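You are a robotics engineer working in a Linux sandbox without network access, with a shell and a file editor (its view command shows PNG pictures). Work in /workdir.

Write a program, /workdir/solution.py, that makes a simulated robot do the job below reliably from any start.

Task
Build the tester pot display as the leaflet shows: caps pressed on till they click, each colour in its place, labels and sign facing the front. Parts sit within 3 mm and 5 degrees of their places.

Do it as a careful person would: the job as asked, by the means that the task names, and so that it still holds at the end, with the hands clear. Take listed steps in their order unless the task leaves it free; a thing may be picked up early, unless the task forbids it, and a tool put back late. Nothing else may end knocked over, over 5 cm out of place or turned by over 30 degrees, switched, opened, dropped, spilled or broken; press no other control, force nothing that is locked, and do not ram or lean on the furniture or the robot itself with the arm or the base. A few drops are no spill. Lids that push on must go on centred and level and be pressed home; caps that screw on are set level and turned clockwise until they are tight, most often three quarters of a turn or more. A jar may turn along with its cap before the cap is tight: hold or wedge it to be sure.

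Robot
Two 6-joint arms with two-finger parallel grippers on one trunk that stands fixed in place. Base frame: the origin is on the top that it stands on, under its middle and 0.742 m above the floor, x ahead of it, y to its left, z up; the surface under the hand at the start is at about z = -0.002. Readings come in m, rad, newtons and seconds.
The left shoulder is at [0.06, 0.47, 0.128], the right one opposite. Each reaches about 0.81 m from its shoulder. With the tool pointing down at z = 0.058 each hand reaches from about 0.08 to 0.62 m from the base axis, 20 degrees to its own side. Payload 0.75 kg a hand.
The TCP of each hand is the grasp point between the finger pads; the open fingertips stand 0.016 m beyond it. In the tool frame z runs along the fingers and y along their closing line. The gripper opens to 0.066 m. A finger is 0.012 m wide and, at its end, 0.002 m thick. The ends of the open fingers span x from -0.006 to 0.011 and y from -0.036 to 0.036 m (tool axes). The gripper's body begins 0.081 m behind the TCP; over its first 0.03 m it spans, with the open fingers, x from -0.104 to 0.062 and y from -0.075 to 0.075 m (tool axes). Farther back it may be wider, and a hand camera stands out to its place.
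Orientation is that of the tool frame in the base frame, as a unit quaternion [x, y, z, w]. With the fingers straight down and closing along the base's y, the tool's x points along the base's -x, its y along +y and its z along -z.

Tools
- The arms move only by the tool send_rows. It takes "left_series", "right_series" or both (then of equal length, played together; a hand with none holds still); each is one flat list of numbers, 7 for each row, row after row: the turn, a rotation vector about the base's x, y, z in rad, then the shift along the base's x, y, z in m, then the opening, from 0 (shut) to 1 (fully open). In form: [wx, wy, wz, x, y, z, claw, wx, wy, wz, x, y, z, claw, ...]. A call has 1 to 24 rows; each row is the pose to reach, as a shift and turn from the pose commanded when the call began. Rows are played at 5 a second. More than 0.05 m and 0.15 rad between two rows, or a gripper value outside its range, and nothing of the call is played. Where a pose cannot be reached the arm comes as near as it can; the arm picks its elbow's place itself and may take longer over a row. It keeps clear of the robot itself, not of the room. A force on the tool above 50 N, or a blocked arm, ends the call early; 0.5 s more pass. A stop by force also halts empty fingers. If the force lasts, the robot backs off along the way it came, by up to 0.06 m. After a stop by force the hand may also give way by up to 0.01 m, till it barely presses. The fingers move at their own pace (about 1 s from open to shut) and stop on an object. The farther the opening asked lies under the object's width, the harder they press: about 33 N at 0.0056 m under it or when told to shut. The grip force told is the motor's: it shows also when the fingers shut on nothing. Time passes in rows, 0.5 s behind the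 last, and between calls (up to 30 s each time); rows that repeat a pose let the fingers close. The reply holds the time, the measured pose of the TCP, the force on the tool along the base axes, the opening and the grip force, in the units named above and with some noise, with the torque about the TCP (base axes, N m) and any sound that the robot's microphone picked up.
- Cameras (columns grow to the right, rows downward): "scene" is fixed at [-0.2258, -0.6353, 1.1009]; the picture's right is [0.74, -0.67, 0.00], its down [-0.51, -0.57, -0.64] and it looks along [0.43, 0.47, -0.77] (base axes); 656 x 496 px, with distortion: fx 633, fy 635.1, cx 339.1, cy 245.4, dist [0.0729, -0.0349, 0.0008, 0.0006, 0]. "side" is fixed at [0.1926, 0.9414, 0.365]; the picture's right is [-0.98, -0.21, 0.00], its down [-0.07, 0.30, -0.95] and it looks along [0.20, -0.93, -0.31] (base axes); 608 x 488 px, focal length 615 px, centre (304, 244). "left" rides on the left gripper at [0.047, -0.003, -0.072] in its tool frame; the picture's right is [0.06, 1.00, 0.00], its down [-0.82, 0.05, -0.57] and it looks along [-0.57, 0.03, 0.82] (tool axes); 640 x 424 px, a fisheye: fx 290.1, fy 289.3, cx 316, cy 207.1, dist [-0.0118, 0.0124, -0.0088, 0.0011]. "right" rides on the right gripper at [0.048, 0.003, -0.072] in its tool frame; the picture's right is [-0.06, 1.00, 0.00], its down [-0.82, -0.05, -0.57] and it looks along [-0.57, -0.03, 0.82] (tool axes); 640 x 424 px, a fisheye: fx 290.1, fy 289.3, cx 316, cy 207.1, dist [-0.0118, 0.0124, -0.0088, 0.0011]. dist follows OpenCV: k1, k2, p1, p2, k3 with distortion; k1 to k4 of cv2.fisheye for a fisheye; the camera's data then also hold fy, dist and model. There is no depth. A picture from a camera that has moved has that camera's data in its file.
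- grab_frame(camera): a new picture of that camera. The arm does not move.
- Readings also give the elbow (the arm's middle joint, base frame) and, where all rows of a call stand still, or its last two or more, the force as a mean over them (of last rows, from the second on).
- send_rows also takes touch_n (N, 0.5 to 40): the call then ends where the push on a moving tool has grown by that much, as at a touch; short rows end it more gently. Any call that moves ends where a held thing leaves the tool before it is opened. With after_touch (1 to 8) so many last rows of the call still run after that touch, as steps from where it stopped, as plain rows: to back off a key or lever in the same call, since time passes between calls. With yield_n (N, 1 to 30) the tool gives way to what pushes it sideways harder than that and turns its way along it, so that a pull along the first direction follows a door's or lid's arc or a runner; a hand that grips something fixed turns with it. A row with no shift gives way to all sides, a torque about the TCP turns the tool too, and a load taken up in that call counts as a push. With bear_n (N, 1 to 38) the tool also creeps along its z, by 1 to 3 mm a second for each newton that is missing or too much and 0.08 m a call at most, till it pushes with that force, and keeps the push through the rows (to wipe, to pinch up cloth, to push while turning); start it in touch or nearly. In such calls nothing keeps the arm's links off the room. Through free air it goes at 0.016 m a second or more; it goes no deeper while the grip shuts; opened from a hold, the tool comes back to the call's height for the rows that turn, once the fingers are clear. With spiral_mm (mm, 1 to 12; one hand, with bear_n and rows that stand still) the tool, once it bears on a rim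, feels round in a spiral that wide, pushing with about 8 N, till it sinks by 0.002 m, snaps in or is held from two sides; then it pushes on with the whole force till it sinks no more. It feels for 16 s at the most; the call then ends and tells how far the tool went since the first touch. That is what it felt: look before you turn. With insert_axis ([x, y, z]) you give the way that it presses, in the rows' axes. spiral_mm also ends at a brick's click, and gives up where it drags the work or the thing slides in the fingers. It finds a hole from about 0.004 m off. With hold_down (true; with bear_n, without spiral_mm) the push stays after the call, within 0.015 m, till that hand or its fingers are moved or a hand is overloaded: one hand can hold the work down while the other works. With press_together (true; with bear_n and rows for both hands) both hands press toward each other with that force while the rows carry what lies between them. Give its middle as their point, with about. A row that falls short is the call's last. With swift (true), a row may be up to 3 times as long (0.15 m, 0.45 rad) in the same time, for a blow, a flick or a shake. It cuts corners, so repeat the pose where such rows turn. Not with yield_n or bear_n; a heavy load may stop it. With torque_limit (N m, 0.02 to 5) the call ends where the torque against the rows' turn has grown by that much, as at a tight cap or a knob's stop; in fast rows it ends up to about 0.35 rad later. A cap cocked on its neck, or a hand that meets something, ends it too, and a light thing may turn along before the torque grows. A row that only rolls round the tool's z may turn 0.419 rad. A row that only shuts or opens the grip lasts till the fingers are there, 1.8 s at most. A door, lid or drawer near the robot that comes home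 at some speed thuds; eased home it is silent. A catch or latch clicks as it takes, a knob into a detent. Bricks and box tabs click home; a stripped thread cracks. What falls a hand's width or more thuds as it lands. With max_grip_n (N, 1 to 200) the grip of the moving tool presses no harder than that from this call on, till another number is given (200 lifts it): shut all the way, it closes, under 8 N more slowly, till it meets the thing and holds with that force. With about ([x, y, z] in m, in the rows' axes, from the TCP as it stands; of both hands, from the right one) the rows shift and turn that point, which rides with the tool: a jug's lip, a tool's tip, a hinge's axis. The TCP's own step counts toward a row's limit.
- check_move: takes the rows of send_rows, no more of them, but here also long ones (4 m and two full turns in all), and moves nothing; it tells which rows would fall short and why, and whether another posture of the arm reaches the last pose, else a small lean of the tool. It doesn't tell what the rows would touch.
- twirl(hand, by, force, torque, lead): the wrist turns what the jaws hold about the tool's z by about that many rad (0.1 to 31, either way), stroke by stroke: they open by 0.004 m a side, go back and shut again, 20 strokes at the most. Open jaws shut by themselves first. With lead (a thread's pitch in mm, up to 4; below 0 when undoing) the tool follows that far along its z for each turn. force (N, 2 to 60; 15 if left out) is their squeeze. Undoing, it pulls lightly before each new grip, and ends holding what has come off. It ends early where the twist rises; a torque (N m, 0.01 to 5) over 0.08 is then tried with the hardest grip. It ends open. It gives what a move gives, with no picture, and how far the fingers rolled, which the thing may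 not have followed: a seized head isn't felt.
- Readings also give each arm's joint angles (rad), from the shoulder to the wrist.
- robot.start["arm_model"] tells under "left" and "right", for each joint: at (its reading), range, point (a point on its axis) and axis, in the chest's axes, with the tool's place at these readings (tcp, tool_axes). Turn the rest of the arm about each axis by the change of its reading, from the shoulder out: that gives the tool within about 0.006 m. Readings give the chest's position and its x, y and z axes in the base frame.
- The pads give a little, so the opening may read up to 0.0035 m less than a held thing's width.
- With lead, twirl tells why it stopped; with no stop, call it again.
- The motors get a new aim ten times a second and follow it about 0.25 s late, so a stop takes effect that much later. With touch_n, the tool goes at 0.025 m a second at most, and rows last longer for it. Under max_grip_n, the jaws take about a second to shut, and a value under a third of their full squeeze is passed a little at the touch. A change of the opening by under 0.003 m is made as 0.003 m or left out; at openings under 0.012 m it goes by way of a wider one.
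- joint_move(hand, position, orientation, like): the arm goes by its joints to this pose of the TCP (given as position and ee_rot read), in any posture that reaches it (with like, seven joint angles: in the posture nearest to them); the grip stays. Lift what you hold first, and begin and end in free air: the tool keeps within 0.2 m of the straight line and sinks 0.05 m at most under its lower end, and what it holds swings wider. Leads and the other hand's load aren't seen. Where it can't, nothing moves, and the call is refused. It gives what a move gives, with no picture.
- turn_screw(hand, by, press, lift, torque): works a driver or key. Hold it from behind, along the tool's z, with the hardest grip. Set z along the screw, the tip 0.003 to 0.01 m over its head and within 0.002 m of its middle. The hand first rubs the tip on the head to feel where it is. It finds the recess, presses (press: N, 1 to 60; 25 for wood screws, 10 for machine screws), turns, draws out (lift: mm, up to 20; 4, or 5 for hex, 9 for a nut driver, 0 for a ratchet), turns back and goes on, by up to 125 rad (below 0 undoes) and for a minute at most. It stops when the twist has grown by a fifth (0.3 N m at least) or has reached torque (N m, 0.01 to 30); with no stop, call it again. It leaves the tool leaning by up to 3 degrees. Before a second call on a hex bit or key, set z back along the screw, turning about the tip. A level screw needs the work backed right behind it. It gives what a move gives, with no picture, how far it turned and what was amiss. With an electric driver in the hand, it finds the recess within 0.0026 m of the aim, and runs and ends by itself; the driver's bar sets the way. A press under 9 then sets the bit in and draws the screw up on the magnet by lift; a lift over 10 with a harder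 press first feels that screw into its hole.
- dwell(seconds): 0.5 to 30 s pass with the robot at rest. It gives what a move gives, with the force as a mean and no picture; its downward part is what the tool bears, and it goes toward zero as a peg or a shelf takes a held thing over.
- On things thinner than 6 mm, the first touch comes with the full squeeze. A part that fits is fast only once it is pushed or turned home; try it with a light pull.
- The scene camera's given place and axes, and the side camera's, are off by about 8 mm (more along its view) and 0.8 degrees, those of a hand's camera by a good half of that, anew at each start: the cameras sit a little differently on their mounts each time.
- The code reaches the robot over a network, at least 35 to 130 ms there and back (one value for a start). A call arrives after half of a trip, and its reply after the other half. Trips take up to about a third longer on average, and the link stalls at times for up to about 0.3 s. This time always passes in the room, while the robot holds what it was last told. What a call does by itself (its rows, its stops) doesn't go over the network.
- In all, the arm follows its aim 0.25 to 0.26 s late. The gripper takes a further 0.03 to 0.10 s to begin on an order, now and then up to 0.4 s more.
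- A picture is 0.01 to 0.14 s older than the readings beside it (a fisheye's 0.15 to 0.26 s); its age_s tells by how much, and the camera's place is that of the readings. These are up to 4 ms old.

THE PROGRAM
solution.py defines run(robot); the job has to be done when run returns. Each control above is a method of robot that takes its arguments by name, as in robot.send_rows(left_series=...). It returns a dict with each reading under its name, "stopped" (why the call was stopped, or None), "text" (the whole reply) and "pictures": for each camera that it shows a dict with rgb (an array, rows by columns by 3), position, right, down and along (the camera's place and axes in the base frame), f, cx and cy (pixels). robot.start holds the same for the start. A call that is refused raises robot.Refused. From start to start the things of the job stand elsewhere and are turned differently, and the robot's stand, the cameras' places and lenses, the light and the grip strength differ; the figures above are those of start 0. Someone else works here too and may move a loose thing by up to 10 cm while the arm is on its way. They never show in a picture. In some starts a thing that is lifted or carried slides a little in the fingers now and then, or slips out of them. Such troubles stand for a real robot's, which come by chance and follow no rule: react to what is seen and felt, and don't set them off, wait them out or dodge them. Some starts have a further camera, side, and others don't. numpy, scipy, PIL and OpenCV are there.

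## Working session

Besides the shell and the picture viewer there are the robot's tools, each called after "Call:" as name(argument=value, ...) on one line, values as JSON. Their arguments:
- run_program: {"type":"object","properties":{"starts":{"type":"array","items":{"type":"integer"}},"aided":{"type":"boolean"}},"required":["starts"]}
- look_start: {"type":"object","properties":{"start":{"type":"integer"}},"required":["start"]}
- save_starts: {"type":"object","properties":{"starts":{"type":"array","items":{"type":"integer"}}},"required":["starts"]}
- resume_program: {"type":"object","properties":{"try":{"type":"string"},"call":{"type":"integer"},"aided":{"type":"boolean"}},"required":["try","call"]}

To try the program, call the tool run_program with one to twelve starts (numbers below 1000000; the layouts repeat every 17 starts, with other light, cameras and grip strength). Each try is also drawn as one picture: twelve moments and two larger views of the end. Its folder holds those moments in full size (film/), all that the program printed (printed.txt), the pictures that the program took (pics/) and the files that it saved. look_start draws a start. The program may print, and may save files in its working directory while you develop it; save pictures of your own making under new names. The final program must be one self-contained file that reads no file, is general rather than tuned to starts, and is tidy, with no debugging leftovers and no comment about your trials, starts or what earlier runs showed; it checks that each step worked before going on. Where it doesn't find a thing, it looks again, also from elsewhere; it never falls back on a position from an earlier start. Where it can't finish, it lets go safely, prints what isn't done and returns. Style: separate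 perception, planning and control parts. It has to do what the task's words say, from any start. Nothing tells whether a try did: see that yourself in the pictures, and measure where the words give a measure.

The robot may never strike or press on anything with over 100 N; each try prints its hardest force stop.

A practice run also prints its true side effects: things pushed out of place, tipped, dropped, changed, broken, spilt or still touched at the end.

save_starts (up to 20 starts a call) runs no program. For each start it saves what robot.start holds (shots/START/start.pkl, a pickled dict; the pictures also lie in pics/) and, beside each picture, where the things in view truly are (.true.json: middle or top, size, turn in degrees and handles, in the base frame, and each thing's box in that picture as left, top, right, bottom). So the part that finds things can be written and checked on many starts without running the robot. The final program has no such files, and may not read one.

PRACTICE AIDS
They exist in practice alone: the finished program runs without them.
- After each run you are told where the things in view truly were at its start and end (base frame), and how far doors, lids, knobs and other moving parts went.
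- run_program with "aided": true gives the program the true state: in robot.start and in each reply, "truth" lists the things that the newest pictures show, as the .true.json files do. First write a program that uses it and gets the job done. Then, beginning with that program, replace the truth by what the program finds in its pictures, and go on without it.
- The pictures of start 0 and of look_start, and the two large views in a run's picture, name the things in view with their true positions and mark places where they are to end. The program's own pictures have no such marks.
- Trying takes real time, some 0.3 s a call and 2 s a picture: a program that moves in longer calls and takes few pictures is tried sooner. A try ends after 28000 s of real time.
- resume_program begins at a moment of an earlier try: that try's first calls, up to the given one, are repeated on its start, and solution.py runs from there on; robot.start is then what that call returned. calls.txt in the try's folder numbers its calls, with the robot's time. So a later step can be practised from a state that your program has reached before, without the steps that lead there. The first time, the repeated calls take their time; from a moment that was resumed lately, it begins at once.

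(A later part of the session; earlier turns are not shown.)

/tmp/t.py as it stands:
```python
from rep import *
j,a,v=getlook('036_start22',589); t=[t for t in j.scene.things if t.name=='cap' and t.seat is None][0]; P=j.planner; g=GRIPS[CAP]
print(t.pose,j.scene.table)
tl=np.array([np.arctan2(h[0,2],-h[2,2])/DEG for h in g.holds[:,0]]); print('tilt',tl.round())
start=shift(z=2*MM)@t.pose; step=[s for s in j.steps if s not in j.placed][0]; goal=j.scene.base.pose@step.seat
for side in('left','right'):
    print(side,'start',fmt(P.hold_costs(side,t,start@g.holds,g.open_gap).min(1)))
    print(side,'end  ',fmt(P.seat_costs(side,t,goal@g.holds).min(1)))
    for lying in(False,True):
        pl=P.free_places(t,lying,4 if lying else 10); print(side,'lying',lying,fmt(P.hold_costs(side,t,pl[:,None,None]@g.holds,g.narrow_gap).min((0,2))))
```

```bash
cd /workdir && cat src/70_worker.py
```

```text
# ======================================================================================
# Control: looking, picking and placing
# ======================================================================================

class Worker:
    """The skills of the two arms. One arm works at a time, while the other waits at its home posture."""

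    PROBES = ((0, 0), (0, 0), (0, 1), (0, -1), (1, 0), (-1, 0), (0, 1.8), (0, -1.8))

    def __init__(self, robot):
        self.arms = {side: Arm(robot, side) for side in OTHER_SIDE}
        self.scene = Scene()
        self.planner = Planner(self.scene, self.arms)
        self.spotter_error = np.eye(4)

    def other(self, arm):
        return self.arms[OTHER_SIDE[arm.side]]

    def look(self, arm):
        other = self.other(arm)
        return arm.look(arm_solids(other.linkage, other.joints))

    # ---- moving

    def travel(self, arm, joints, gap=None):
        self.park(self.other(arm))
        self.go(arm, joints, gap)

    def go(self, arm, joints, gap=None):
        vias = self.planner.path(arm.side, joints, max(arm.gap, gap or 0))
        arm.opening = arm.opening if gap is None else gap / FULL_GAP
        arm.follow(vias)
        if gap is not None and abs(arm.gap - gap) > 3 * MM:
            arm.set_gap(gap)

    def park(self, arm):
        if not arm.parked:
            self.go(arm, arm.home)
            arm.parked = True

    def back_off(self, arm):
        arm.line_to(arm.tool @ shift(z=-Planner.BACK_OFF))

    def inspect(self, points, distance, normals=None, count=1, without=(), earlier=()):
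        """Pictures of some points, from different directions."""
        views = list(earlier)
        for _ in range(count):
            side, joints = self.planner.viewpoint(points, distance, normals, views, without)
            self.travel(self.arms[side], joints, FULL_GAP)
            views.append(self.look(self.arms[side]))
        return views

    # ---- picking

    def track(self, arm, thing, span):
        fit, score = self.scene.resight(thing, [self.look(arm)], span)
        TRACE("  track", thing.name, "score %.2f" % score, DBG[-1], "moved", to_twist(invert(thing.pose) @ fit.pose) / UNITS)  #dev
        if fit.support < 0.42:
            raise Missing(thing)
        thing.pose = fit.pose

    def take_hold(self, arm, thing, hold):
        """From right behind a hold, go in and close the fingers; where that fails, come back."""
        gap = arm.gap
        self.track(arm, thing, 12 * MM)
        try:
            arm.line_to(thing.pose @ hold @ shift(z=-4 * MM))
            self.track(arm, thing, 4 * MM)
            for _ in range(3):
                arm.creep(thing.pose @ hold, PADS[None])
                if np.linalg.norm(carry(arm.tool, PADS) - carry(thing.pose @ hold, PADS)) < 1.3 * MM:
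                    break
            arm.set_gap(0)
            TRACE("  gap %.1f" % (arm.gap / MM), "hold off", to_twist(invert(hold) @ invert(thing.pose) @ arm.tool) / UNITS)  #dev
            if not arm.grips(thing):
                raise Missing(thing)
        except Setback:
            arm.set_gap(gap)
            self.back_off(arm)
            raise
        strayed = to_twist(invert(thing.pose @ hold @ shift(*PADS)) @ arm.tool @ shift(*PADS))
        strayed *= [1, 0, 1, 0.5, 1, 1 if thing.kind.period == 0 else 0.5]
        arm.held, arm.hold = thing, GRIPS[thing.kind].settled(hold @ shift(*PADS) @ from_twist(strayed) @ shift(*-PADS))
        thing.held, thing.seat = True, None

    def pick(self, arm, thing, hold):
        behind = arm.linkage.solve(thing.pose @ hold @ shift(z=-Planner.BACK_OFF))
        self.travel(arm, behind, self.planner.opening(arm.side, thing, hold))
        self.take_hold(arm, thing, hold)
        thing.origin = thing.pose
        arm.line_to(shift(z=Planner.RISE) @ arm.tool)

    def watch(self, arm):
        """Pictures of a held thing: by its own hand's camera, and by the other's if that stands by."""
        views = [self.look(each) for each in (arm, self.other(arm)) if each is arm or not each.parked]
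        if not arm.grips(arm.held):
            raise Setback(f"the {arm.held.name} has left the fingers")
        return views

    def check_hold(self, arm, views):
        """See how the held thing sits in the fingers."""
        for view in views[1:]:
            view.pose = self.spotter_error @ view.pose
        arm.held.pose = self.scene.sight_held(arm.held, GRIPS[arm.held.kind].settled(arm.hold), *views)
        arm.hold = invert(arm.held.pose) @ views[0].tool

    def hand_over(self, giver, place, hold):
        thing, taker = giver.held, self.other(giver)
        self.travel(giver, giver.linkage.solve(place @ giver.hold))
        self.check_hold(giver, self.watch(giver))
        behind = taker.linkage.solve(thing.pose @ hold @ shift(z=-Planner.BACK_OFF))
        self.go(taker, behind, GRIPS[thing.kind].open_gap)
        self.take_hold(taker, thing, hold)
        giver.held = None
        giver.set_gap(GRIPS[thing.kind].open_gap)
        self.back_off(giver)

    # ---- placing

    def post_spotter(self, seat):
        """The hand that holds the sign sees it edge on, so the other hand's camera watches from the front."""
        points = carry(seat, lattice((-75, -45, 45, 75), [-12], (-10, 30, 70)))
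        with suppress(Setback):
            side, joints = self.planner.viewpoint(points, 0.19, np.tile(-seat[:3, 1], (len(points), 1)))
            self.go(self.arms[side], joints, FULL_GAP)

    def aim_at(self, arm, step):
        """Where the seat is, as the camera that rides with the held part sees it."""
        views = self.watch(arm)
        seats = [self.scene.sight_seat(step, [view], arm.held.solids) for view in views]
        self.spotter_error = seats[0] @ invert(seats[-1])
        self.check_hold(arm, views)
        return seats[0]

    def insert(self, arm, step):
        """Set the held part into its seat and let go; gives which of the seat's like poses it took."""
        def above(height):
            return step.way_in(seat, step.depth + height, arm.linkage.shoulder) @ way_round @ arm.hold

        seat = self.scene.base.pose @ step.seat
        way_round = invert(seat) @ self.planner.placing(arm.side, arm.held, arm.hold, seat @ step.rest)
        self.travel(arm, arm.linkage.solve(above(25 * MM)))
        if step.support == "arch":
            self.post_spotter(seat)
        seat = self.aim_at(arm, step)
        for x, y in np.array(self.PROBES) * step.play:
            arm.line_to(above(10 * MM), 0.04)
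            seat = self.aim_at(arm, step)
            if self.lower(arm, step, seat @ shift(x, y), way_round) or step.support == "table":
                self.let_go(arm)
                return step.seat @ way_round
            arm.line_to(shift(z=16 * MM) @ arm.tool, 0.04)
        raise Setback(f"the {step.name} does not go into its place")

    def lower(self, arm, step, seat, way_round):
        """Go down in short strokes, pushing a little harder where the part stalls; tells whether it went in."""
        def height():
            return carry(invert(seat) @ arm.held.pose @ invert(way_round), step.feet)[:, 2]

        def stroke(level, free):
            hold = way_round @ arm.hold
            here, there = (step.way_in(seat, each, arm.linkage.shoulder) @ hold for each in (height().mean(), level))
            arm.creep(there, carry(invert(hold), step.feet), free, here)
            TRACE("  lower", carry(invert(seat) @ arm.held.pose @ invert(way_round), step.feet) / MM - step.feet / MM, arm.force[2:])  #dev

        for clearance in (6 * MM, 2.5 * MM):
            stroke(step.depth + clearance, True)
        stalls = 0
        while height().mean() > 0.8 * MM and stalls < step.pushes:
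            before = height().mean()
            stroke(max(before - 3.5 * MM, -MM) - stalls * 2 * MM, False)
            stalls += before - height().mean() < 1.3 * MM
            if stalls and height().mean() < 2.5 * MM:
                break
        self.check_hold(arm, self.watch(arm))
        TRACE("  height", height() / MM)  #dev
        return height().max() < step.drop

    def let_go(self, arm):
        thing = arm.held
        arm.relax()
        arm.held, thing.held = None, False
        arm.set_gap(GRIPS[thing.kind].narrow_gap)
        self.back_off(arm)

    def set_down(self, arm, place):
        thing, base = arm.held, self.scene.base.pose
        spot = shift(*place[:2, 3], self.scene.table) @ turn(2, heading(place))
        depth = 0.0 if place[2, 3] - self.scene.table < 2.5 * MM or lean(place) > 6 * DEG else SOCKET_DEPTH
        step = Step(thing.name, thing.kind, invert(base) @ spot, "table", depth, invert(spot) @ place)
        thing.pose = rolled_level(thing.kind, base @ self.insert(arm, step))

    def put_down(self, arm):
        """Lower the held thing right where it is until something bears it, and let go."""
        while carry(arm.held.pose, arm.held.kind.skin)[:, 2].min() > self.scene.table + MM:
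            height = arm.tool[2, 3]
            arm.creep(shift(z=-5 * MM) @ arm.tool, PADS[None], free=False)
            if height - arm.tool[2, 3] < 1.5 * MM:
                break
        self.let_go(arm)

    def press_cap(self, cap):
        """Press on a cap with the shut fingertips, until it clicks."""
        side, hold, tip = self.planner.pressing(cap)
        arm = self.arms[side]
        self.travel(arm, arm.linkage.solve(shift(z=25 * MM) @ cap.pose @ hold), 0.0)
        pose = self.scene.sight_seated([cap], [self.look(arm)])[0][0]
        arm.line_to(shift(z=10 * MM) @ pose @ hold)
        for height in (7 * MM, 4 * MM, 0.5 * MM):
            arm.creep(shift(z=height) @ pose @ hold, tip[None], free=height > 2 * MM)
        cap.checked = arm.bear_down(tip, carry(pose @ hold, tip), 38)
        arm.line_to(shift(z=Planner.RISE) @ arm.tool)
```

```bash
cd /workdir && cat src/80_job.py
```

```text
# ======================================================================================
# Control: the job
# ======================================================================================

class Job(Worker):
    STATIONS = ((0.25, 0.36, (1.2, -0.2, -1.6, -2.8)), (0.43, 0.51, (-1.4, 0.1, 1.6)), (0.42, 0.30, (1.5, 0, -1.5, -2.8)),
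                (0.30, 0.08, (-2.8, -1.4, 0, 1.3)), (0.2, 0.22, (-2.9,)))
    BASE_VIEWS = ((0, 0, 0.01), (1.3, 0.3, 0.09), (-1.3, 0.3, 0.09), (0, 0.55, 0.16), (2.5, 0, 0.04), (-2.5, 0, 0.04))
    LOOKOUTS = [(x, y) for x in (0.2, 0.48) for y in (-0.45, -0.22, 0.0, 0.22, 0.45)]
    MOST_TRIES = 7

    def __init__(self, robot):
        super().__init__(robot)
        self.steps, self.placed = leaflet_steps(), {}
        self.tries, self.shunned = Counter(), []
        self.base_moved = self.reviewed = False

    # ---- the first look round, from above everything

    def tour(self, arm, tools):
        views = []
        for joints in arm.linkage.solve(np.array(tools)):
            if arm.linkage.allows(joints):
                arm.follow([joints])
                views.append(self.look(arm))
        return views

    def leave(self, arm):
        arm.follow([arm.home])
        arm.parked = True

    def round_the_base(self, arm, centre):
        outward = np.arctan2(*(centre - arm.linkage.shoulder[:2])[::-1])
        for yaw, tilt, distance in self.BASE_VIEWS:
            tools = np.array([shift(*centre) @ turn(2, outward) @ shift(-back) @ turn(2, yaw)
                              @ hand_pose(0.04 - distance, 0, 0.18, 0, tilt) for back in np.arange(0.05, 0.4, 0.03)])
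            yield tools[arm.linkage.allows(arm.linkage.solve(tools)).argmax()]

    def survey(self):
        for arm in self.arms.values():
            arm.relax()
            self.leave(arm)
        views = []
        for arm in self.arms.values():
            sign = arm.stated.sign
            seen = self.tour(arm, [hand_pose(x, sign * y, 0.22, sign * yaw, 0.25)
                                   for x, y, yaws in self.STATIONS for yaw in yaws])
            self.leave(arm)
            arm.eye.balance(seen)
            arm.eye.sight_fingers(seen[:5], search=True)
            views += [arm.eye.place(view) for view in seen]
        base = glimpse_base(views)
        if base is None:
            raise Setback("the base was not found")
        for arm in self.arms.values():
            tools = list(self.round_the_base(arm, base[:2, 3]))
            views += self.tour(arm, tools[:-2])
            arm.set_gap(20 * MM)
            views += self.tour(arm, tools[-2:])
            arm.opening = 1.0
            self.leave(arm)
        self.scene.set_base(calibrate_on_base({side: arm.eye for side, arm in self.arms.items()}, views, base))
        self.scene.take_stock(views)
        self.scene.map_table(views)
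        TRACE("stock", [thing.name for thing in self.scene.lost], [pot.name for pot in self.scene.of(POT) if not pot.faced])  #dev
        for thing in list(self.scene.lost):
            self.follow_traces(thing, views, WORKSPACE, 0.6) or self.seek(thing)

    # ---- looking again

    def look_over(self, x, y, half):
        return self.inspect(lattice((-1, 0, 1), (-1, 0, 1), [0]) * half / MM + [x, y, self.scene.table + 40 * MM], 0.25, count=3)

    def follow_traces(self, thing, views, area, least):
        """Take a close look at the likeliest traces of a lost thing; tells whether it was found."""
        last, tried = thing.pose, []
        for score, pose in self.scene.traces(thing, views, area):
            middle = carry(pose, thing.kind.middle)
            if score < least * thing.kind.sure or len(tried) == 3:
                break
            if all(np.linalg.norm(middle - each) > 25 * MM for each in tried):
                tried.append(middle)
                self.scene.regain(thing, pose)
                with suppress(Setback):
                    if self.recognise(thing):
                        return True
                self.scene.lose(thing)
                thing.pose = last
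        return False

    def recognise(self, thing):
        views = self.inspect(carry(thing.pose, thing.kind.skin[::5]), 0.13 + thing.kind.reach, count=3, without=[thing])
        traces = self.scene.traces(thing, views, Area(*thing.middle[:2], 40 * MM))
        if not traces or traces[0][0] < thing.kind.sure:
            return False
        thing.pose = traces[0][1]
        self.scene.note_stand(thing)
        self.scene.tell_ends(thing, views)
        return True

    def seek(self, thing):
        """Look for a lost thing: round where it was last seen, then all over the table."""
        spots, views = self.LOOKOUTS, []
        if thing.pose is not None:
            last = thing.middle[:2]
            spots = [last] + sorted(spots, key=lambda spot: np.linalg.norm(spot - last))
        for spot in spots:
            with suppress(Setback):
                least = 0.75 if views else 0.45
                views += self.look_over(*spot, 0.1)
                if self.follow_traces(thing, views, Area(*spot, 0.2), least):
                    return
        self.follow_traces(thing, views, WORKSPACE, 0.4)

    def find_label(self, pot):
        views = []
        while not pot.faced and pot.upright:
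            if len(views) >= 6:
                raise Missing(pot)
            views = self.inspect(carry(pot.pose, POT.skin[::3]), 0.16, count=2, without=[pot], earlier=views)
            fit, _ = self.scene.resight(pot, views)
            if fit.support < 0.42:
                raise Missing(pot)
            pot.pose = fit.pose
            self.scene.tell_ends(pot, views)
            self.scene.face(pot, views)

    # ---- the leaflet's steps

    def part_for(self, step):
        for thing in [thing for thing in self.scene.lost if thing.name == step.name]:
            self.seek(thing)
        goal = (self.scene.base.pose @ step.seat)[:3, 3]
        loose = [thing for thing in self.scene.things if thing.name == step.name and thing.seat is None]
        if not loose:
            self.tries[step] += 2
            raise Setback(f"the {step.name} was not found")
        return min(loose, key=lambda thing: np.linalg.norm(thing.middle - goal))

    def fetch(self, step):
        """Get a step's part into a hand, held so that it can go to its seat."""
        thing = self.part_for(step)
        for _ in range(4):
            if thing.kind is POT:
                self.find_label(thing)
            plan = self.planner.transfer(thing, self.scene.base.pose @ step.seat, self.shunned)
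            TRACE("STEP", step.name, plan.side, "%.1f" % plan.cost, "stage" * (plan.stage is not None), "air" * (plan.other_hold is not None), "tilt %.0f" % ((np.pi - lean(plan.hold)) / DEG))  #dev
            arm = self.arms[plan.side]
            self.shunned.append((plan.side, thing.pose @ plan.hold))
            self.pick(arm, thing, plan.hold)
            if plan.stage is None:
                return arm
            if plan.other_hold is None:
                self.set_down(arm, plan.stage)
                continue
            self.hand_over(arm, plan.stage, plan.other_hold)
            if thing.kind is not POT or thing.faced:
                return self.other(arm)
            self.put_aside(self.other(arm))
        raise Setback(f"the {thing.name} could not be taken the right way")

    def carry_out(self, step):
        arm = next((arm for arm in self.arms.values() if arm.held), None) or self.fetch(step)
        thing, clicks = arm.held, arm.clicks
        thing.seat = self.insert(arm, step)
        thing.pose, self.placed[step] = self.scene.base.pose @ thing.seat, thing
        thing.checked = thing.kind is not POT and (thing.kind is not CAP or arm.clicks > clicks)
        self.confirm([thing], [self.look(arm)], 2.5 * MM)

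    def confirm(self, things, views, tolerance):
        """Make sure that parts sit in their places; whatever seems not to gets a second look."""
        for thing, (_, miss) in zip(things, self.scene.sight_seated(things, views)):
            if miss > tolerance:
                close = self.inspect(carry(thing.pose, thing.kind.skin[::3]), 0.12 + thing.kind.reach, count=2, without=[thing])
                pose, miss = self.scene.sight_seated([thing], close)[0]
                if miss > tolerance and self.undo(thing, pose):
                    raise Setback(f"the {thing.name} does not sit right") if np.isfinite(miss) else Missing(thing)

    def undo(self, thing, pose):
        """Have a part placed anew, unless others rest on it."""
        step = next(step for step, placed in self.placed.items() if placed is thing)
        later = [each.kind for each in self.steps[self.steps.index(step):] if each in self.placed]
        if thing.kind is not POT and (set(later) != {thing.kind} or thing.kind is CAP and thing.checked):
            print(f"The {thing.name} seems to sit a little off its place.")
            return False
        del self.placed[step]
        thing.pose, thing.seat, self.reviewed = pose, None, False
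        return True

    def press_home(self, cap):
        self.press_cap(cap)
        if not cap.checked:
            self.confirm([cap], self.inspect(carry(cap.pose, CAP.skin), 0.14, without=[cap]), 2.5 * MM)
            raise Setback("the cap has not clicked")

    def look_at_labels(self, pots, count):
        out = np.array([[np.sin(angle), -np.cos(angle), 0] for angle in (-LABEL_ANGLE, 0, LABEL_ANGLE)])
        points = np.vstack([carry(pot.pose, (POT_RADIUS + MM) * out + 22 * MM * UP) for pot in pots])
        normals = np.tile(out @ self.scene.base.pose[:3, :3].T, (len(pots), 1))
        return self.inspect(points, 0.14 + 0.01 * len(pots), normals, count)

    def check_labels(self, pots):
        """Look at some pots from the front, more closely where in doubt, and have those turned whose labels are off."""
        views = self.look_at_labels(pots, 3)
        self.confirm(pots, views, 3 * MM)
        for pot in pots:
            self.tries[pot] += 1
            limit = (1.8 + 0.7 * self.tries[pot]) * DEG
            turned, doubt = self.scene.label_turn(pot, views)
            if abs(turned) > limit or doubt > 0.65 * DEG:
                turned, doubt = self.scene.label_turn(pot, views + self.look_at_labels([pot], 2))
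            if np.isinf(doubt):
                all_round = self.inspect(carry(pot.pose, POT.skin[::3]), 0.15, count=3, without=[pot], earlier=views)
                turned, doubt = self.scene.label_turn(pot, all_round)
            if np.isinf(doubt):
                print(f"The label of the {pot.name} pot could not be checked.")
            pot.checked = True
            if abs(turned) > limit:
                self.undo(pot, pot.pose @ turn(2, turned))

    def review(self):
        """A last look at the whole display."""
        things = list(self.placed.values())
        points = np.array([carry(thing.pose, thing.kind.middle + [0, -23 * MM, 0]) for thing in things])
        front = np.tile(-self.scene.base.pose[:3, 1], (len(points), 1))
        self.confirm(things, self.inspect(points, 0.26, front, count=3), 4 * MM)
        self.reviewed = True

    # ---- the order of work

    def next_task(self):
        """What has to be done next, as a method and its arguments; None once all is done."""
        step = next((step for step in self.steps if step not in self.placed), None)
        caps, pots = ([thing for thing in self.placed.values() if thing.kind is kind and not thing.checked]
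                      for kind in (CAP, POT))
        if self.scene.base is None:
            return self.survey,
        if self.base_moved:
            return self.find_base,
        if caps:
            return self.press_home, caps[0]
        if pots and (step is None or step.kind is not POT):
            return self.check_labels, tuple(pots)
        if step:
            return self.carry_out, step
        return None if self.reviewed else (self.review,)

    def find_base(self):
        self.scene.find_display(self.look_over(*self.scene.base.pose[:2, 3], 0.15))
        self.base_moved = False

    def recover(self, setback):
        """After a setback, note what is no longer where it was, and free the hands unless they can go on."""
        missing = getattr(setback, "thing", None)
        self.base_moved |= missing is not None and missing is self.scene.base
        if missing is not None and missing is not self.scene.base and not missing.held:
            self.scene.lose(missing)
        for arm in self.arms.values():
            arm.relax()
            if arm.held:
                arm.set_gap(0)
                if not arm.grips(arm.held):
                    self.scene.lose(arm.held)
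                    arm.held = None
                elif not self.base_moved and arm.held.kind is not SIGN:
                    self.put_aside(arm)

    def put_aside(self, arm):
        self.set_down(arm, self.planner.place_aside(arm.side))

    def build(self):
        while task := self.next_task():
            self.scene.base is None or SNAPSHOT(self)  #dev
            self.tries[task[-1]] += 1
            if self.tries[task[-1]] > self.MOST_TRIES:
                return
            try:
                task[0](*task[1:])
                self.shunned.clear()
            except Setback as setback:
                print(f"Setback: {setback}.")
                TRACE("SETBACK", setback)  #dev
                with suppress(Setback):
                    self.recover(setback)

    def finish(self):
        """Let go of anything still held, clear the hands, and tell what is not done."""
        for arm in self.arms.values():
            for action in (self.put_aside, self.put_aside, self.put_down):
                with suppress(Setback):
                    if arm.held:
                        action(arm)
            with suppress(Setback):
                self.park(arm)
        undone = [step.name for step in self.steps if step not in self.placed or not self.placed[step].checked]
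        print("Not done: " + ", ".join(undone) + "." if undone else "The display is built.")


def run(robot):
    job = Job(robot)
    job = RESTORE(job)  #dev
    job.build()
    job.finish()
```

```bash
cd /workdir && cat src/40_search.py; cp /tmp/t.py dev/t14.py; cd dev; python t14.py
```

```text
# ======================================================================================
# Perception: finding things
# ======================================================================================

def likeness(colours, wanted):
    """From 0 to 1: how much each colour is like each wanted one, in hue more than in lightness."""
    colours, wanted = colours + np.float32(0.1), np.array(wanted, np.float32) + np.float32(0.1)
    norms, wanted_norms = np.sqrt(np.einsum("nk,nk->n", colours, colours))[:, None], np.linalg.norm(wanted, axis=1)
    tolerance = 0.055 + 0.25 * np.arccos(np.minimum(wanted.sum(1) / wanted_norms / 3 ** 0.5, 1))
    hue = 1 - colours @ wanted.T / (norms * wanted_norms)
    return np.exp(-hue / tolerance ** 2 - (np.log(norms / wanted_norms) / 0.55) ** 2)


def colour_agreement(points, views, wanted, shun_table=False):
    """For each point and wanted colour, how well the pictures agree that it has this colour."""
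    points = points.astype(np.float32)
    total, count = np.zeros((len(points), len(wanted))), np.full((len(points), 1), 0.3)
    for view in views:
        offsets = points - view.eye.astype(np.float32)
        near = np.flatnonzero(np.einsum("nk,nk->n", offsets, offsets) < 0.55 ** 2)
        near = near[sample(view.clear, view.project(points[near])) > 254]
        colours = view.colours(points[near])
        agreement = likeness(colours, wanted)
        if shun_table:
            agreement *= 1 - 0.8 * np.exp((unit(colours + 0.03) @ unit(view.table + 0.03) - 1) / 0.025 ** 2)[:, None]
        total[near] += agreement
        count[near] += 1
    return total / count


class Area:
    """A rectangle of the table in which to search."""

    def __init__(self, x, y, half_x, half_y=None):
        self.centre, self.half = np.array([x, y]), np.array([half_x, half_y or half_x])

    def spots(self, step, margin=0.0):
        """A grid over the area, and its shape."""
        counts = np.round((self.half + margin) / step).astype(int)
        return self.centre + np.stack(grid(*((count * step, step) for count in counts)), 1), 2 * counts + 1


WORKSPACE = Area(0.39, 0.0, 0.39, 0.68)


def colour_search(kind, rest, views, area, others):
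    """The poses, for one way of resting, at which the colours fit a kind best, and how well they fit."""
    step = np.clip(kind.reach / 5, 2.5 * MM, 4 * MM) if kind.reach < 0.15 else 7 * MM
    count = 2000 if kind.stands_out else 30000
    probes = carry(rest, kind.probes)
    middle = np.r_[probes[:, :2].mean(0), 0]
    probes -= middle
    spots, size = area.spots(step, margin=np.linalg.norm(probes[:, :2], axis=1).max())
    maps = {}
    for level in np.unique(np.round(probes[:, 2], 3)):
        points = np.c_[spots, np.full(len(spots), level)]
        agreement = np.float32(colour_agreement(points, views, kind.colours, not kind.stands_out).max(1).reshape(size))
        agreement -= 0.6 * kind.stands_out * cv2.blur(agreement, (int(2 * kind.reach / step) + 8,) * 2)
        likely = np.flatnonzero(agreement > 0.08)
        agreement.flat[likely[others.distance(points[likely]) < 2 * MM]] = 0
        maps[level] = agreement
    period = kind.period if abs(rest[2, 2]) > 0.999 or kind is LEAFLET else 2 * np.pi
    yaws = np.linspace(0, period, max(1, int(period * kind.reach / step / 1.5)), endpoint=False)
    inside = (np.abs(spots - area.centre) <= area.half + step / 2).all(1)
    found = []
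    for yaw in yaws:
        score = sum(cv2.warpAffine(maps[np.round(z, 3)], np.array([[1, 0, -y / step], [0, 1, -x / step]]), size[::-1])
                    for x, y, z in carry(turn(2, yaw), probes)).ravel() * inside / len(probes)
        best = np.flatnonzero(score > 0.08)
        found.append(np.c_[spots[best], np.full(len(best), yaw), score[best]][np.argsort(-score[best])[:count]])
    found = np.concatenate(found)
    x, y, yaw, scores = found[np.argsort(-found[:, 3])[:count]].T
    return shift(x, y) @ turn(2, yaw) @ shift(*-middle) @ rest, scores


def views_of(kind, pose, views, most=8):
    """The nearest of the views that show a fair part of a thing."""
    points = carry(pose, kind.skin[::len(kind.skin) // 12 + 1])
    good = [view for view in views if (sample(view.clear, view.project(points)) > 254).mean() > 0.25]
    return sorted(good, key=lambda view: np.linalg.norm(view.eye - points.mean(0)))[:most]


def overlaps(kind, pose, others):
    """Whether a thing would lie inside others, leaving aside its foot, which may stand in a socket."""
    body = kind.skin[kind.skin[:, 2] > min(0.2 * kind.height, SOCKET_DEPTH + MM)]
    return (others.distance(carry(pose, (body + 0.1 * kind.middle) / 1.1)) < -MM).mean() > 0.2


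def level_frame(kind, pose):
    return shift(*carry(pose, kind.middle))


def search(kind, rests, views, area, others):
    """Poses at which a kind may be, and how well colours and edges speak for each."""
    poses, scores = [], []
    for rest in rests:
        placed, hues = colour_search(kind, rest, views, area, others)
        round_thing = kind.period == 0 and abs(rest[2, 2]) > 0.999
        edges = edge_scores(kind.shape, placed, views, 2.5, round_thing, samples=30)
        best = np.argsort(-edges * np.sqrt(hues))[:2000]
        for detail in kind.details:
            edges[best] = np.minimum(edges[best], 0.05 + 2 * edge_scores(detail, placed[best], views, 2.5, round_thing))
        poses.append(placed[best])
        scores.append(edges[best] * np.sqrt(hues[best]))
    return np.concatenate(poses), np.concatenate(scores)


def edge_share(shape, pose, views, others):
    """How well the pictures' edges run along those of a shape."""
    found = possible = 0
    for view in views:
        points, pieces, _ = shape.outline(carry(invert(pose), view.eye))
        seen = view.shows(carry(pose, points), others)
        agreement, weight = edge_agreement(view, 1.2, *(view.project(carry(pose, ends[seen]))
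                                                        for ends in (points, points + 0.3 * pieces)))
        found, possible = found + agreement.sum(), possible + weight.sum()
    return max(found, 0) / (possible + 8)


def credit(kind, fit, views, others):
    """From 0 to 1: how surely a fit shows a thing of this kind."""
    hue = colour_agreement(carry(fit.pose, kind.probes), views, kind.colours).max(1).mean()
    if kind is SIGN:
        swatches = np.c_[SWATCHES, np.tile([-2 * MM, 26 * MM], (len(SWATCHES), 1))]
        hue = np.diag(colour_agreement(carry(fit.pose, swatches), views, list(PAINTS.values()))).mean()
    share, *details = (edge_share(shape, fit.pose, views, others) for shape in (kind.shape, *kind.details))
    DBG.append((fit.support, share, hue, *details))  #dev
    completeness = min([1] + [0.2 + 2.6 * detail / max(share, 0.1) for detail in details])
    return np.sqrt(fit.support * share) * min(1, 0.4 + 1.2 * hue) * completeness


def refit(kind, pose, views, others, leeway):
    """A score from 0 to 1, and the fit of a kind near a pose."""
    close = views_of(kind, pose, views)
    fit = fit_pose(kind.shape, pose, close, leeway, others, frame=level_frame(kind, pose))
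    return credit(kind, fit, close, others), fit


def best_fits(kind, poses, scores, views, others, leeway, tries):
    """Scores and fits of a kind at the likeliest of some poses, the best first."""
    middles, found = carry(poses, kind.middle[None])[:, 0], []
    while len(found) < tries and scores.max(initial=0) > 0.04:
        best = scores.argmax()
        alike = np.abs(wrap(heading(poses) - heading(poses[best]), kind.period or 2 * np.pi)) < 0.5
        scores[(np.linalg.norm(middles - middles[best], axis=1) < 18 * MM) & (alike | (kind.period == 0))] = 0
        if not overlaps(kind, poses[best], others):
            found.append(refit(kind, poses[best], views, others, leeway))
    return sorted(found, key=lambda each: -each[0])
[[ 0.    0.1  -0.99  0.08]
 [-0.    0.99  0.1  -0.1 ]
 [ 1.    0.    0.   -0.  ]
 [ 0.    0.    0.    1.  ]] -0.009775979726227962
tilt [ -55.  -42.  -30.  -20.  -10.    0.   10.   20.   30.   42.   55. -110.  -90.  -70.   70.   90.  110. -125.  145.]
left start [inf inf inf inf inf inf inf inf inf inf inf 2.1 inf inf inf inf 2.0 inf inf]
left end   [1.6 1.4 1.3 1.2 1.6 inf 4.8 1.3 1.5 1.6 1.8 inf inf inf inf inf inf inf inf]
left lying False [inf 0.8 0.5 0.4 0.3 0.2 0.3 0.5 0.6 0.8 1.0 inf inf inf inf inf inf inf inf]
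left lying True [inf inf inf inf inf inf inf inf inf inf inf inf 1.0 inf inf 1.0 inf inf 2.4]
right start [inf inf inf inf inf inf inf inf inf inf inf 0.6 inf inf inf inf 0.7 inf 1.8]
right end   [1.6 1.4 1.3 1.2 inf inf inf 1.3 1.4 1.6 1.8 inf inf inf inf inf inf inf inf]
right lying False [inf 0.6 0.5 0.4 0.3 0.2 0.3 0.5 0.6 0.8 0.9 inf inf inf inf inf inf inf inf]
right lying True [inf inf inf inf inf inf inf inf inf inf inf inf 1.0 inf inf 1.0 inf inf 2.0]
```

```bash
cd /workdir && grep -n "" runs/036_start22/trace.txt | awk -F: '{print}' | grep -v "lower\|display\|held\|support" | sed -n '/^[0-9]*:5[2-9][0-9] /,$p' | cut -c1-200 | head -70
```

```text
175:521 759s snapshot cpu 46
176:521 759s STEP cap right 1.6   tilt 20
177:526 769s   track cap score 0.02 (0.07 0.03 0.00) moved [12.6 5.2 -0.0 -0.0 -0.0 -0.0]
178:526 769s SETBACK the cap is not where it was
179:528 771s snapshot cpu 47
180:540 790s   traces cap 0.63 [502.4 -396.4 -9.8] 0 0.63 [502.4 -396.3 -9.8] 0 0.61 [502.4 -396.4 6.2] 180
181:552 809s   traces cap 0.72 [502.5 -396.2 5.7] 180 0.72 [502.5 -396.2 5.7] 180 0.72 [502.5 -396.2 5.7] 180
182:552 809s STEP cap right 14.7 stage  tilt 145
183:556 819s   track cap score 0.69 (0.88 0.56 0.48) moved [-0.2 -0.3 0.1 0.5 -0.2 0.0]
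184:560 823s   track cap score 0.71 (0.87 0.59 0.54) moved [-0.1 0.2 -0.7 0.2 -0.1 0.0]
185:564 828s   gap 18.0 hold off [0.2 -0.8 -0.8 -0.1 0.2 -0.2]
193:581 847s   height [1.5]
194:585 853s STEP cap right 14.9 stage  tilt 145
195:589 858s   track cap score 0.38 (0.90 0.54 0.12) moved [-0.2 -3.4 1.2 -0.7 0.0 0.0]
196:593 862s   track cap score 0.34 (0.87 0.51 0.09) moved [0.2 -0.1 -0.3 -2.6 0.6 0.0]
197:595 865s   gap 17.3 hold off [0.9 -0.7 -0.1 -1.0 0.1 -0.2]
204:610 878s   height [0.7]
205:614 884s STEP cap right 17.0 stage  tilt 145
206:618 889s   track cap score 0.40 (0.87 0.54 0.15) moved [0.3 6.5 -1.5 17.9 -2.0 0.3]
207:622 893s   track cap score 0.32 (0.86 0.51 0.06) moved [-0.2 -0.2 -0.4 -0.4 0.3 0.0]
208:624 895s   gap 17.0 hold off [-0.1 -0.5 0.4 -0.2 0.2 -0.2]
215:639 910s   height [0.1]
216:643 915s STEP cap right 19.1 stage  tilt 145
217:647 920s   track cap score 0.38 (0.90 0.55 0.11) moved [-0.0 -1.3 1.6 -0.8 0.2 0.0]
218:651 924s   track cap score 0.32 (0.84 0.50 0.08) moved [0.0 -0.1 -0.7 1.3 -0.2 0.0]
219:653 926s   gap 17.7 hold off [1.0 0.6 0.5 0.2 -0.1 0.3]
226:668 940s   height [0.7]
227:672 946s SETBACK the cap could not be taken the right way
228:674 947s snapshot cpu 57
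229:674 947s STEP cap right 21.2 stage  tilt 145
230:678 952s   track cap score 0.32 (0.89 0.55 0.05) moved [-0.3 -0.5 1.1 -1.2 0.1 0.0]
231:682 956s   track cap score 0.34 (0.85 0.50 0.10) moved [0.2 0.1 -0.0 0.5 -0.2 0.0]
232:684 959s   gap 17.7 hold off [0.8 0.6 0.8 -0.1 -0.4 -0.0]
239:699 972s   height [0.6]
240:703 978s STEP cap right 23.3 stage  tilt 145
241:707 983s   track cap score 0.34 (0.90 0.55 0.07) moved [-0.0 0.1 1.2 -0.6 0.1 0.0]
242:711 987s   track cap score 0.34 (0.87 0.51 0.10) moved [-0.1 -0.2 -0.2 -1.4 0.8 0.0]
243:713 989s   gap 17.7 hold off [0.7 0.0 0.3 -0.7 0.2 -0.0]
251:729 1004s   height [0.7]
252:733 1009s STEP cap right 25.4 stage  tilt 145
253:737 1014s   track cap score 0.39 (0.89 0.57 0.13) moved [0.2 3.0 0.9 -0.7 -2.9 -0.0]
254:741 1018s   track cap score 0.33 (0.88 0.55 0.06) moved [-0.1 -0.3 -0.4 -0.4 0.1 0.0]
255:743 1021s   gap 16.8 hold off [-0.3 0.2 0.9 -0.5 -0.2 -0.2]
262:758 1034s   height [0.4]
263:762 1040s STEP cap right 27.5 stage  tilt 145
264:766 1045s   track cap score 0.35 (0.90 0.55 0.08) moved [-0.1 -0.4 0.9 0.5 0.2 -0.0]
265:770 1049s   track cap score 0.33 (0.84 0.50 0.09) moved [-0.1 0.2 -0.4 1.1 0.3 -0.0]
266:772 1052s   gap 17.7 hold off [1.1 -0.3 0.6 0.2 0.4 0.2]
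274:788 1066s   height [1.0]
275:792 1072s SETBACK the cap could not be taken the right way
276:794 1073s snapshot cpu 65
277:794 1073s STEP cap right 29.6 stage  tilt 145
278:798 1078s   track cap score 0.34 (0.89 0.56 0.07) moved [0.1 0.0 0.1 -0.4 0.1 0.0]
279:802 1082s   track cap score 0.39 (0.87 0.49 0.17) moved [-0.3 -0.2 -0.2 -3.5 0.6 0.0]
280:804 1085s   gap 17.7 hold off [0.6 -0.4 -0.1 -1.5 -0.3 -0.1]
287:819 1099s   height [0.4]
288:823 1104s STEP cap right 31.7 stage  tilt 145
289:827 1109s   track cap score 0.36 (0.90 0.56 0.09) moved [-0.1 6.2 -0.8 6.0 0.1 -0.0]
290:831 1113s   track cap score 0.31 (0.85 0.52 0.05) moved [-0.1 0.0 -0.3 -2.5 -0.2 -0.0]
291:834 1117s   gap 17.7 hold off [1.1 0.2 0.3 -1.0 -0.5 -0.3]
299:850 1131s   height [0.9]
300:854 1137s STEP cap right 33.8 stage  tilt 145
301:858 1141s   track cap score 0.35 (0.89 0.54 0.09) moved [-0.0 2.7 0.5 0.3 0.0 -0.0]
302:862 1146s   track cap score 0.34 (0.84 0.50 0.10) moved [0.0 -0.3 -0.5 -3.2 0.4 0.0]
303:864 1148s   gap 17.7 hold off [-0.1 0.3 0.5 -1.6 -0.3 0.0]
310:879 1162s   height [0.4]
311:883 1167s STEP cap right 35.9 stage  tilt 145
312:887 1172s   track cap score 0.39 (0.89 0.56 0.12) moved [-0.1 1.1 1.4 1.9 0.1 -0.0]
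313:891 1176s   track cap score 0.31 (0.87 0.52 0.05) moved [0.1 -0.2 -0.2 -2.7 -0.3 -0.0]
314:893 1179s   gap 17.7 hold off [-0.7 -0.5 -0.3 -0.5 -0.2 -0.2]
```

```bash
cd /workdir && grep -l "left the fingers" runs/03*/trace.txt | while read f; do echo "== $f"; grep -B4 -A4 "left the fingers" $f | cut -c1-170; done | head -120
```

```text
(no output)
```

```bash
cd /workdir && cat src/60_arm.py; grep -h "SETBACK" runs/03[3-6]*/trace.txt | cut -d' ' -f3- | sort | uniq -c | sort -rn
```

```text
# ======================================================================================
# Control: one arm
# ======================================================================================

class Arm:
    """Moves one arm along joint paths, making up for its calibration errors and joint friction."""

    ROWS_PER_CALL = 24
    LEAST_MOVES = np.array([0.8, 1, 1, 2, 2, 2]) / 1000
    COMPLIANCE = 1 / np.array([150, 250, 350, 50, 150, 50])

    def __init__(self, robot, side):
        self.robot, self.side = robot, side
        self.eye = Eye(robot.start, side)
        self.stated = self.eye.stated_linkage
        self.home = self.stated.solve(hand_pose(0.24, 0.5 * self.stated.sign, 0.25, 0.15 * self.stated.sign))
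        self.held = self.hold = self.read_joints = self.gap = self.force = None
        self.parked, self.opening, self.clicks = False, 1.0, 0
        self.overshoots = np.zeros((3, 6))
        self.note(robot.start)
        self.aim = self.read_joints

    # ---- what the arm reports

    def note(self, reading):
        self.read_joints = self.stated.solve(tool_reading(reading, self.side))
        self.gap = reading[self.side + "_finger_gap"]
        self.force = np.array(reading[self.side + "_contact_force"])
        self.clicks += any(sound in str(reading.get("heard")) for sound in ("snap", "click"))

    @property
    def linkage(self):
        return self.eye.linkage

    @property
    def joints(self):
        return self.read_joints + self.eye.offsets

    @property
    def tool(self):
        return self.linkage.tool(self.joints)

    def grips(self, thing):
        return -4.5 * MM < self.gap - GRIPS[thing.kind].width < 2 * MM and self.gap > 0.8 * MM

    def look(self, screens):
        """A picture, taken once the arm has come to rest."""
        self.note(self.robot.dwell(seconds=0.5))
        picture = self.robot.grab_frame(camera=self.side)["pictures"][self.side]
        self.eye.read_mount(picture, self.read_joints)
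        view = self.eye.view(picture, self.gap, screens)
        self.read_joints = view.read_joints
        return view

    # ---- commands

    def arrive(self, aim, reading):
        self.note(reading)
        trouble = reading["stopped"] or "out of reach" in reading["text"] and "a pose was out of reach"
        self.aim = self.read_joints if trouble else aim
        if self.held:
            self.held.pose = self.tool @ invert(self.hold)
        if trouble:
            raise Setback(f"the {self.side} arm was stopped: {trouble}")

    def play(self, aims):
        """Send joint aims as rows, with more rows wherever two lie too far apart for one."""
        steps = [self.aim]
        for aim in aims:
            step = to_twist(invert(self.stated.tool(steps[-1])) @ self.stated.tool(aim))
            count = int(max(np.linalg.norm(step[:3]) / 0.046, np.linalg.norm(step[3:]) / 0.14)) + 1
            steps.extend(np.linspace(steps[-1], aim, count + 1)[1:])
        for first in range(1, len(steps), self.ROWS_PER_CALL):
            chunk = np.array(steps[first:first + self.ROWS_PER_CALL])
            origin, tools = self.stated.tool(self.aim), self.stated.tool(chunk)
            turns = Rotation.from_matrix(tools[:, :3, :3] @ origin[:3, :3].T).as_rotvec()
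            rows = np.c_[turns, tools[:, :3, 3] - origin[:3, 3], np.full(len(chunk), self.opening)]
            try:
                self.arrive(chunk[-1], self.robot.send_rows(**{self.side + "_series": rows.ravel().tolist()}))
            except self.robot.Refused as refusal:
                raise Setback(f"a move of the {self.side} arm was refused: {refusal}") from None

    def jump(self, aim):
        """Give an aim close by. It is absolute, and so undoes the errors that rows, being relative, gather."""
        tool, (waist, shoulder, elbow, roll, pitch, spin) = self.stated.tool(aim), aim
        try:
            self.arrive(aim, self.robot.joint_move(hand=self.side, position=tool[:3, 3].tolist(),
                                                   orientation=Rotation.from_matrix(tool[:3, :3]).as_quat().tolist(),
                                                   like=[waist, shoulder, 0.0, elbow, roll, pitch, spin]))
        except self.robot.Refused as refusal:  #dev
            TRACE("REFUSED", refusal); self.play([aim])  #dev
        except self.robot.Refused:
            self.play([aim])

    def set_gap(self, gap):
        self.opening = float(np.clip(gap / FULL_GAP, 0, 1))
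        self.play([self.aim] * 3)

    # ---- friction

    def slack(self, joints):
        """Middle and half width of the band round its aim in which friction lets each joint rest."""
        load = self.linkage.weight_torques(joints)
        middle = np.array([0, 4 + 3.6 * load[1], 1.7 * load[2], 17 * load[3], 1 + 5 * load[4], 0])
        half = np.array([2.8, 10 + 1.6 * abs(load[1]), 2.3 * abs(load[2]), 1.9, 3.3, 2.8])
        return middle / 1000 + self.eye.offsets, half / 1000

    def aim_for(self, joints, ways):
        """The aim that takes each joint to its angle, coming up (1), down (-1) or staying (0)."""
        middle, half = self.slack(joints)
        overshoot = np.where(ways == 0, self.overshoots[1:].mean(0), self.overshoots[ways, np.arange(6)])
        return joints - middle + ways * half - overshoot

    def ways(self, move):
        return np.sign(move).astype(int) * (np.abs(move) > self.LEAST_MOVES)

    def relax(self):
        """Stay in place, and push on nothing."""
        self.jump(self.aim_for(self.joints, np.zeros(6, int)))

    # ---- long moves

    def pace(self, path, speed):
        """Postures, one for each row, that run along a joint path with a soft start and end."""
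        fine = np.vstack([np.linspace(a, b, 8, endpoint=False) for a, b in zip(path, path[1:])] + [path[-1]])
        tools = self.linkage.tool(fine)
        shifts = np.linalg.norm(np.diff(tools[:, :3, 3], axis=0), axis=1)
        turns = Rotation.from_matrix(tools[1:, :3, :3] @ np.swapaxes(tools[:-1, :3, :3], 1, 2)).magnitude()
        swings = np.abs(np.diff(fine, axis=0)).max(1)
        time = np.r_[0, np.cumsum(np.max([shifts * 5 / speed, turns / 0.125, swings / 0.2], 0) + 1e-9)]
        steps = np.r_[0.15, 0.4, np.ones(int(time[-1])), 0.45, 0.15]
        moments = np.cumsum(steps) / steps.sum() * time[-1]
        return np.stack([np.interp(moments, time, angles) for angles in fine.T], 1)

    def drive(self, postures):
        """Go through postures, each joint aiming ahead by its friction."""
        aims, last, ways = [], self.joints, np.zeros(6, int)
        for posture in postures:
            moving = self.ways(posture - last)
            last, ways = np.where(moving, posture, last), np.where(moving, moving, ways)
            aims.append(self.aim_for(last, ways))
        self.parked = False
        self.play(aims)
        if np.linalg.norm((self.linkage.tool(postures[-1]) - self.tool)[:3, 3]) > 25 * MM:
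            self.relax()
            raise Setback(f"the {self.side} arm did not get where it was sent")
        self.jump(aims[-1])

    def follow(self, vias, speed=0.2):
        """Go along straight lines of the joints, slowing down at each corner."""
        corners = [self.joints, *vias]
        if vias:
            self.drive([posture for leg in zip(corners, corners[1:]) for posture in self.pace(leg, speed)])

    def line_to(self, tool, speed=0.06):
        path = np.clip(self.linkage.solve(blend(self.tool, tool, 6)), Linkage.LOWEST - 0.1, Linkage.HIGHEST + 0.1)
        if np.abs(path - self.joints).max() > 1.2:
            raise Setback(f"the {self.side} arm cannot go straight from here")
        self.drive(self.pace([self.joints, *path], speed))

    # ---- short moves

    def creep(self, tool, points, free=True, level=None):
        """One short move that takes some points of the tool to their places, above all sideways.

        `level` is where the tool ought to be at its present height, if not right over its goal.
        In free air, what each joint then misses tells how far its friction differs from what was expected.
        """
        before, now = self.joints, self.tool
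        if level is None:
            level = shift(z=(carry(now, points) - carry(tool, points))[:, 2].mean()) @ tool
        jacobians = [self.linkage.jacobian(before, point) for point in points]
        slopes = np.vstack([jacobian[:3] for jacobian in jacobians] + [jacobians[0][3:], np.eye(6)])
        misses = np.r_[(carry(level, points) - carry(now, points)).ravel(), to_twist(level @ invert(now))[3:], np.zeros(6)]
        stride = max(0.004, 4 * np.abs(misses[:-9]).max())
        scales = np.r_[np.tile([0.4 * MM, 0.4 * MM, 1.5 * MM], len(points)), [0.008] * 3, [stride] * 6]
        move = np.linalg.lstsq(slopes / scales[:, None], misses / scales, rcond=None)[0]
        move += self.linkage.solve(tool) - self.linkage.solve(level)
        if np.abs(move).max() > 0.25:
            raise Setback(f"the {self.side} arm is too far from where it should be")
        ways = self.ways(move)
        self.jump(self.aim_for(before + move, ways))
        if free:
            self.overshoots[ways, np.arange(6)] += 0.35 * np.clip(self.joints - before - move, -0.005, 0.005)
            self.overshoots *= 0.95

    def bear_down(self, point, spot, most):
        """Press a point of the tool down on a spot, harder and harder, until something clicks; then ease off."""
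        aims, clicks, idle = [self.aim], self.clicks, self.force[2]
        while self.clicks == clicks and self.force[2] - idle < most and len(aims) < 20:
            miss = spot - carry(self.tool, point)
            if miss[2] > 4 * MM or np.linalg.norm(miss[:2]) > 5 * MM:
                break
            jacobian = self.linkage.jacobian(self.joints, point)
            step = -4.0 * jacobian[2] * self.COMPLIANCE
            step[[0, 3, 4]] += 0.7 * np.linalg.lstsq(jacobian[:2, [0, 3, 4]], miss[:2], rcond=0.05)[0]
            aims.append(self.aim + step)
            self.jump(aims[-1])
            TRACE("  bear", (carry(self.tool, point) - spot) / MM, self.force)  #dev
        for aim in aims[:-2:2][::-1]:
            self.jump(aim)
        return self.clicks > clicks
      6 SETBACK the cap could not be taken the right way
      4 SETBACK the sign does not go into its place
      3 SETBACK the red is not where it was
      3 SETBACK the pink is not where it was
      3 SETBACK the left arm was stopped: stopped in row 6 (left hand): the held thing left the tool; the commanded pose is now the measured one
      2 SETBACK the short post is not where it was
      2 SETBACK the orange is not where it was
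      1 SETBACK the yellow is not where it was
      1 SETBACK the sign does not sit right
      1 SETBACK the short post was not found
      1 SETBACK the short post does not go into its place
      1 SETBACK the right arm was stopped: stopped in row 9 (right hand): the held thing left the tool; the commanded pose is now the measured one
      1 SETBACK the right arm was stopped: stopped in row 1 (right hand): the held thing left the tool; the commanded pose is now the measured one
      1 SETBACK the right arm was stopped: stopped (right hand): the force on the tool passed its limit at 50 N (the readings are from after the stop); the commanded pose is now the measured one
      1 SETBACK the cap is not where it was
      1 SETBACK the arch does not go into its place
```

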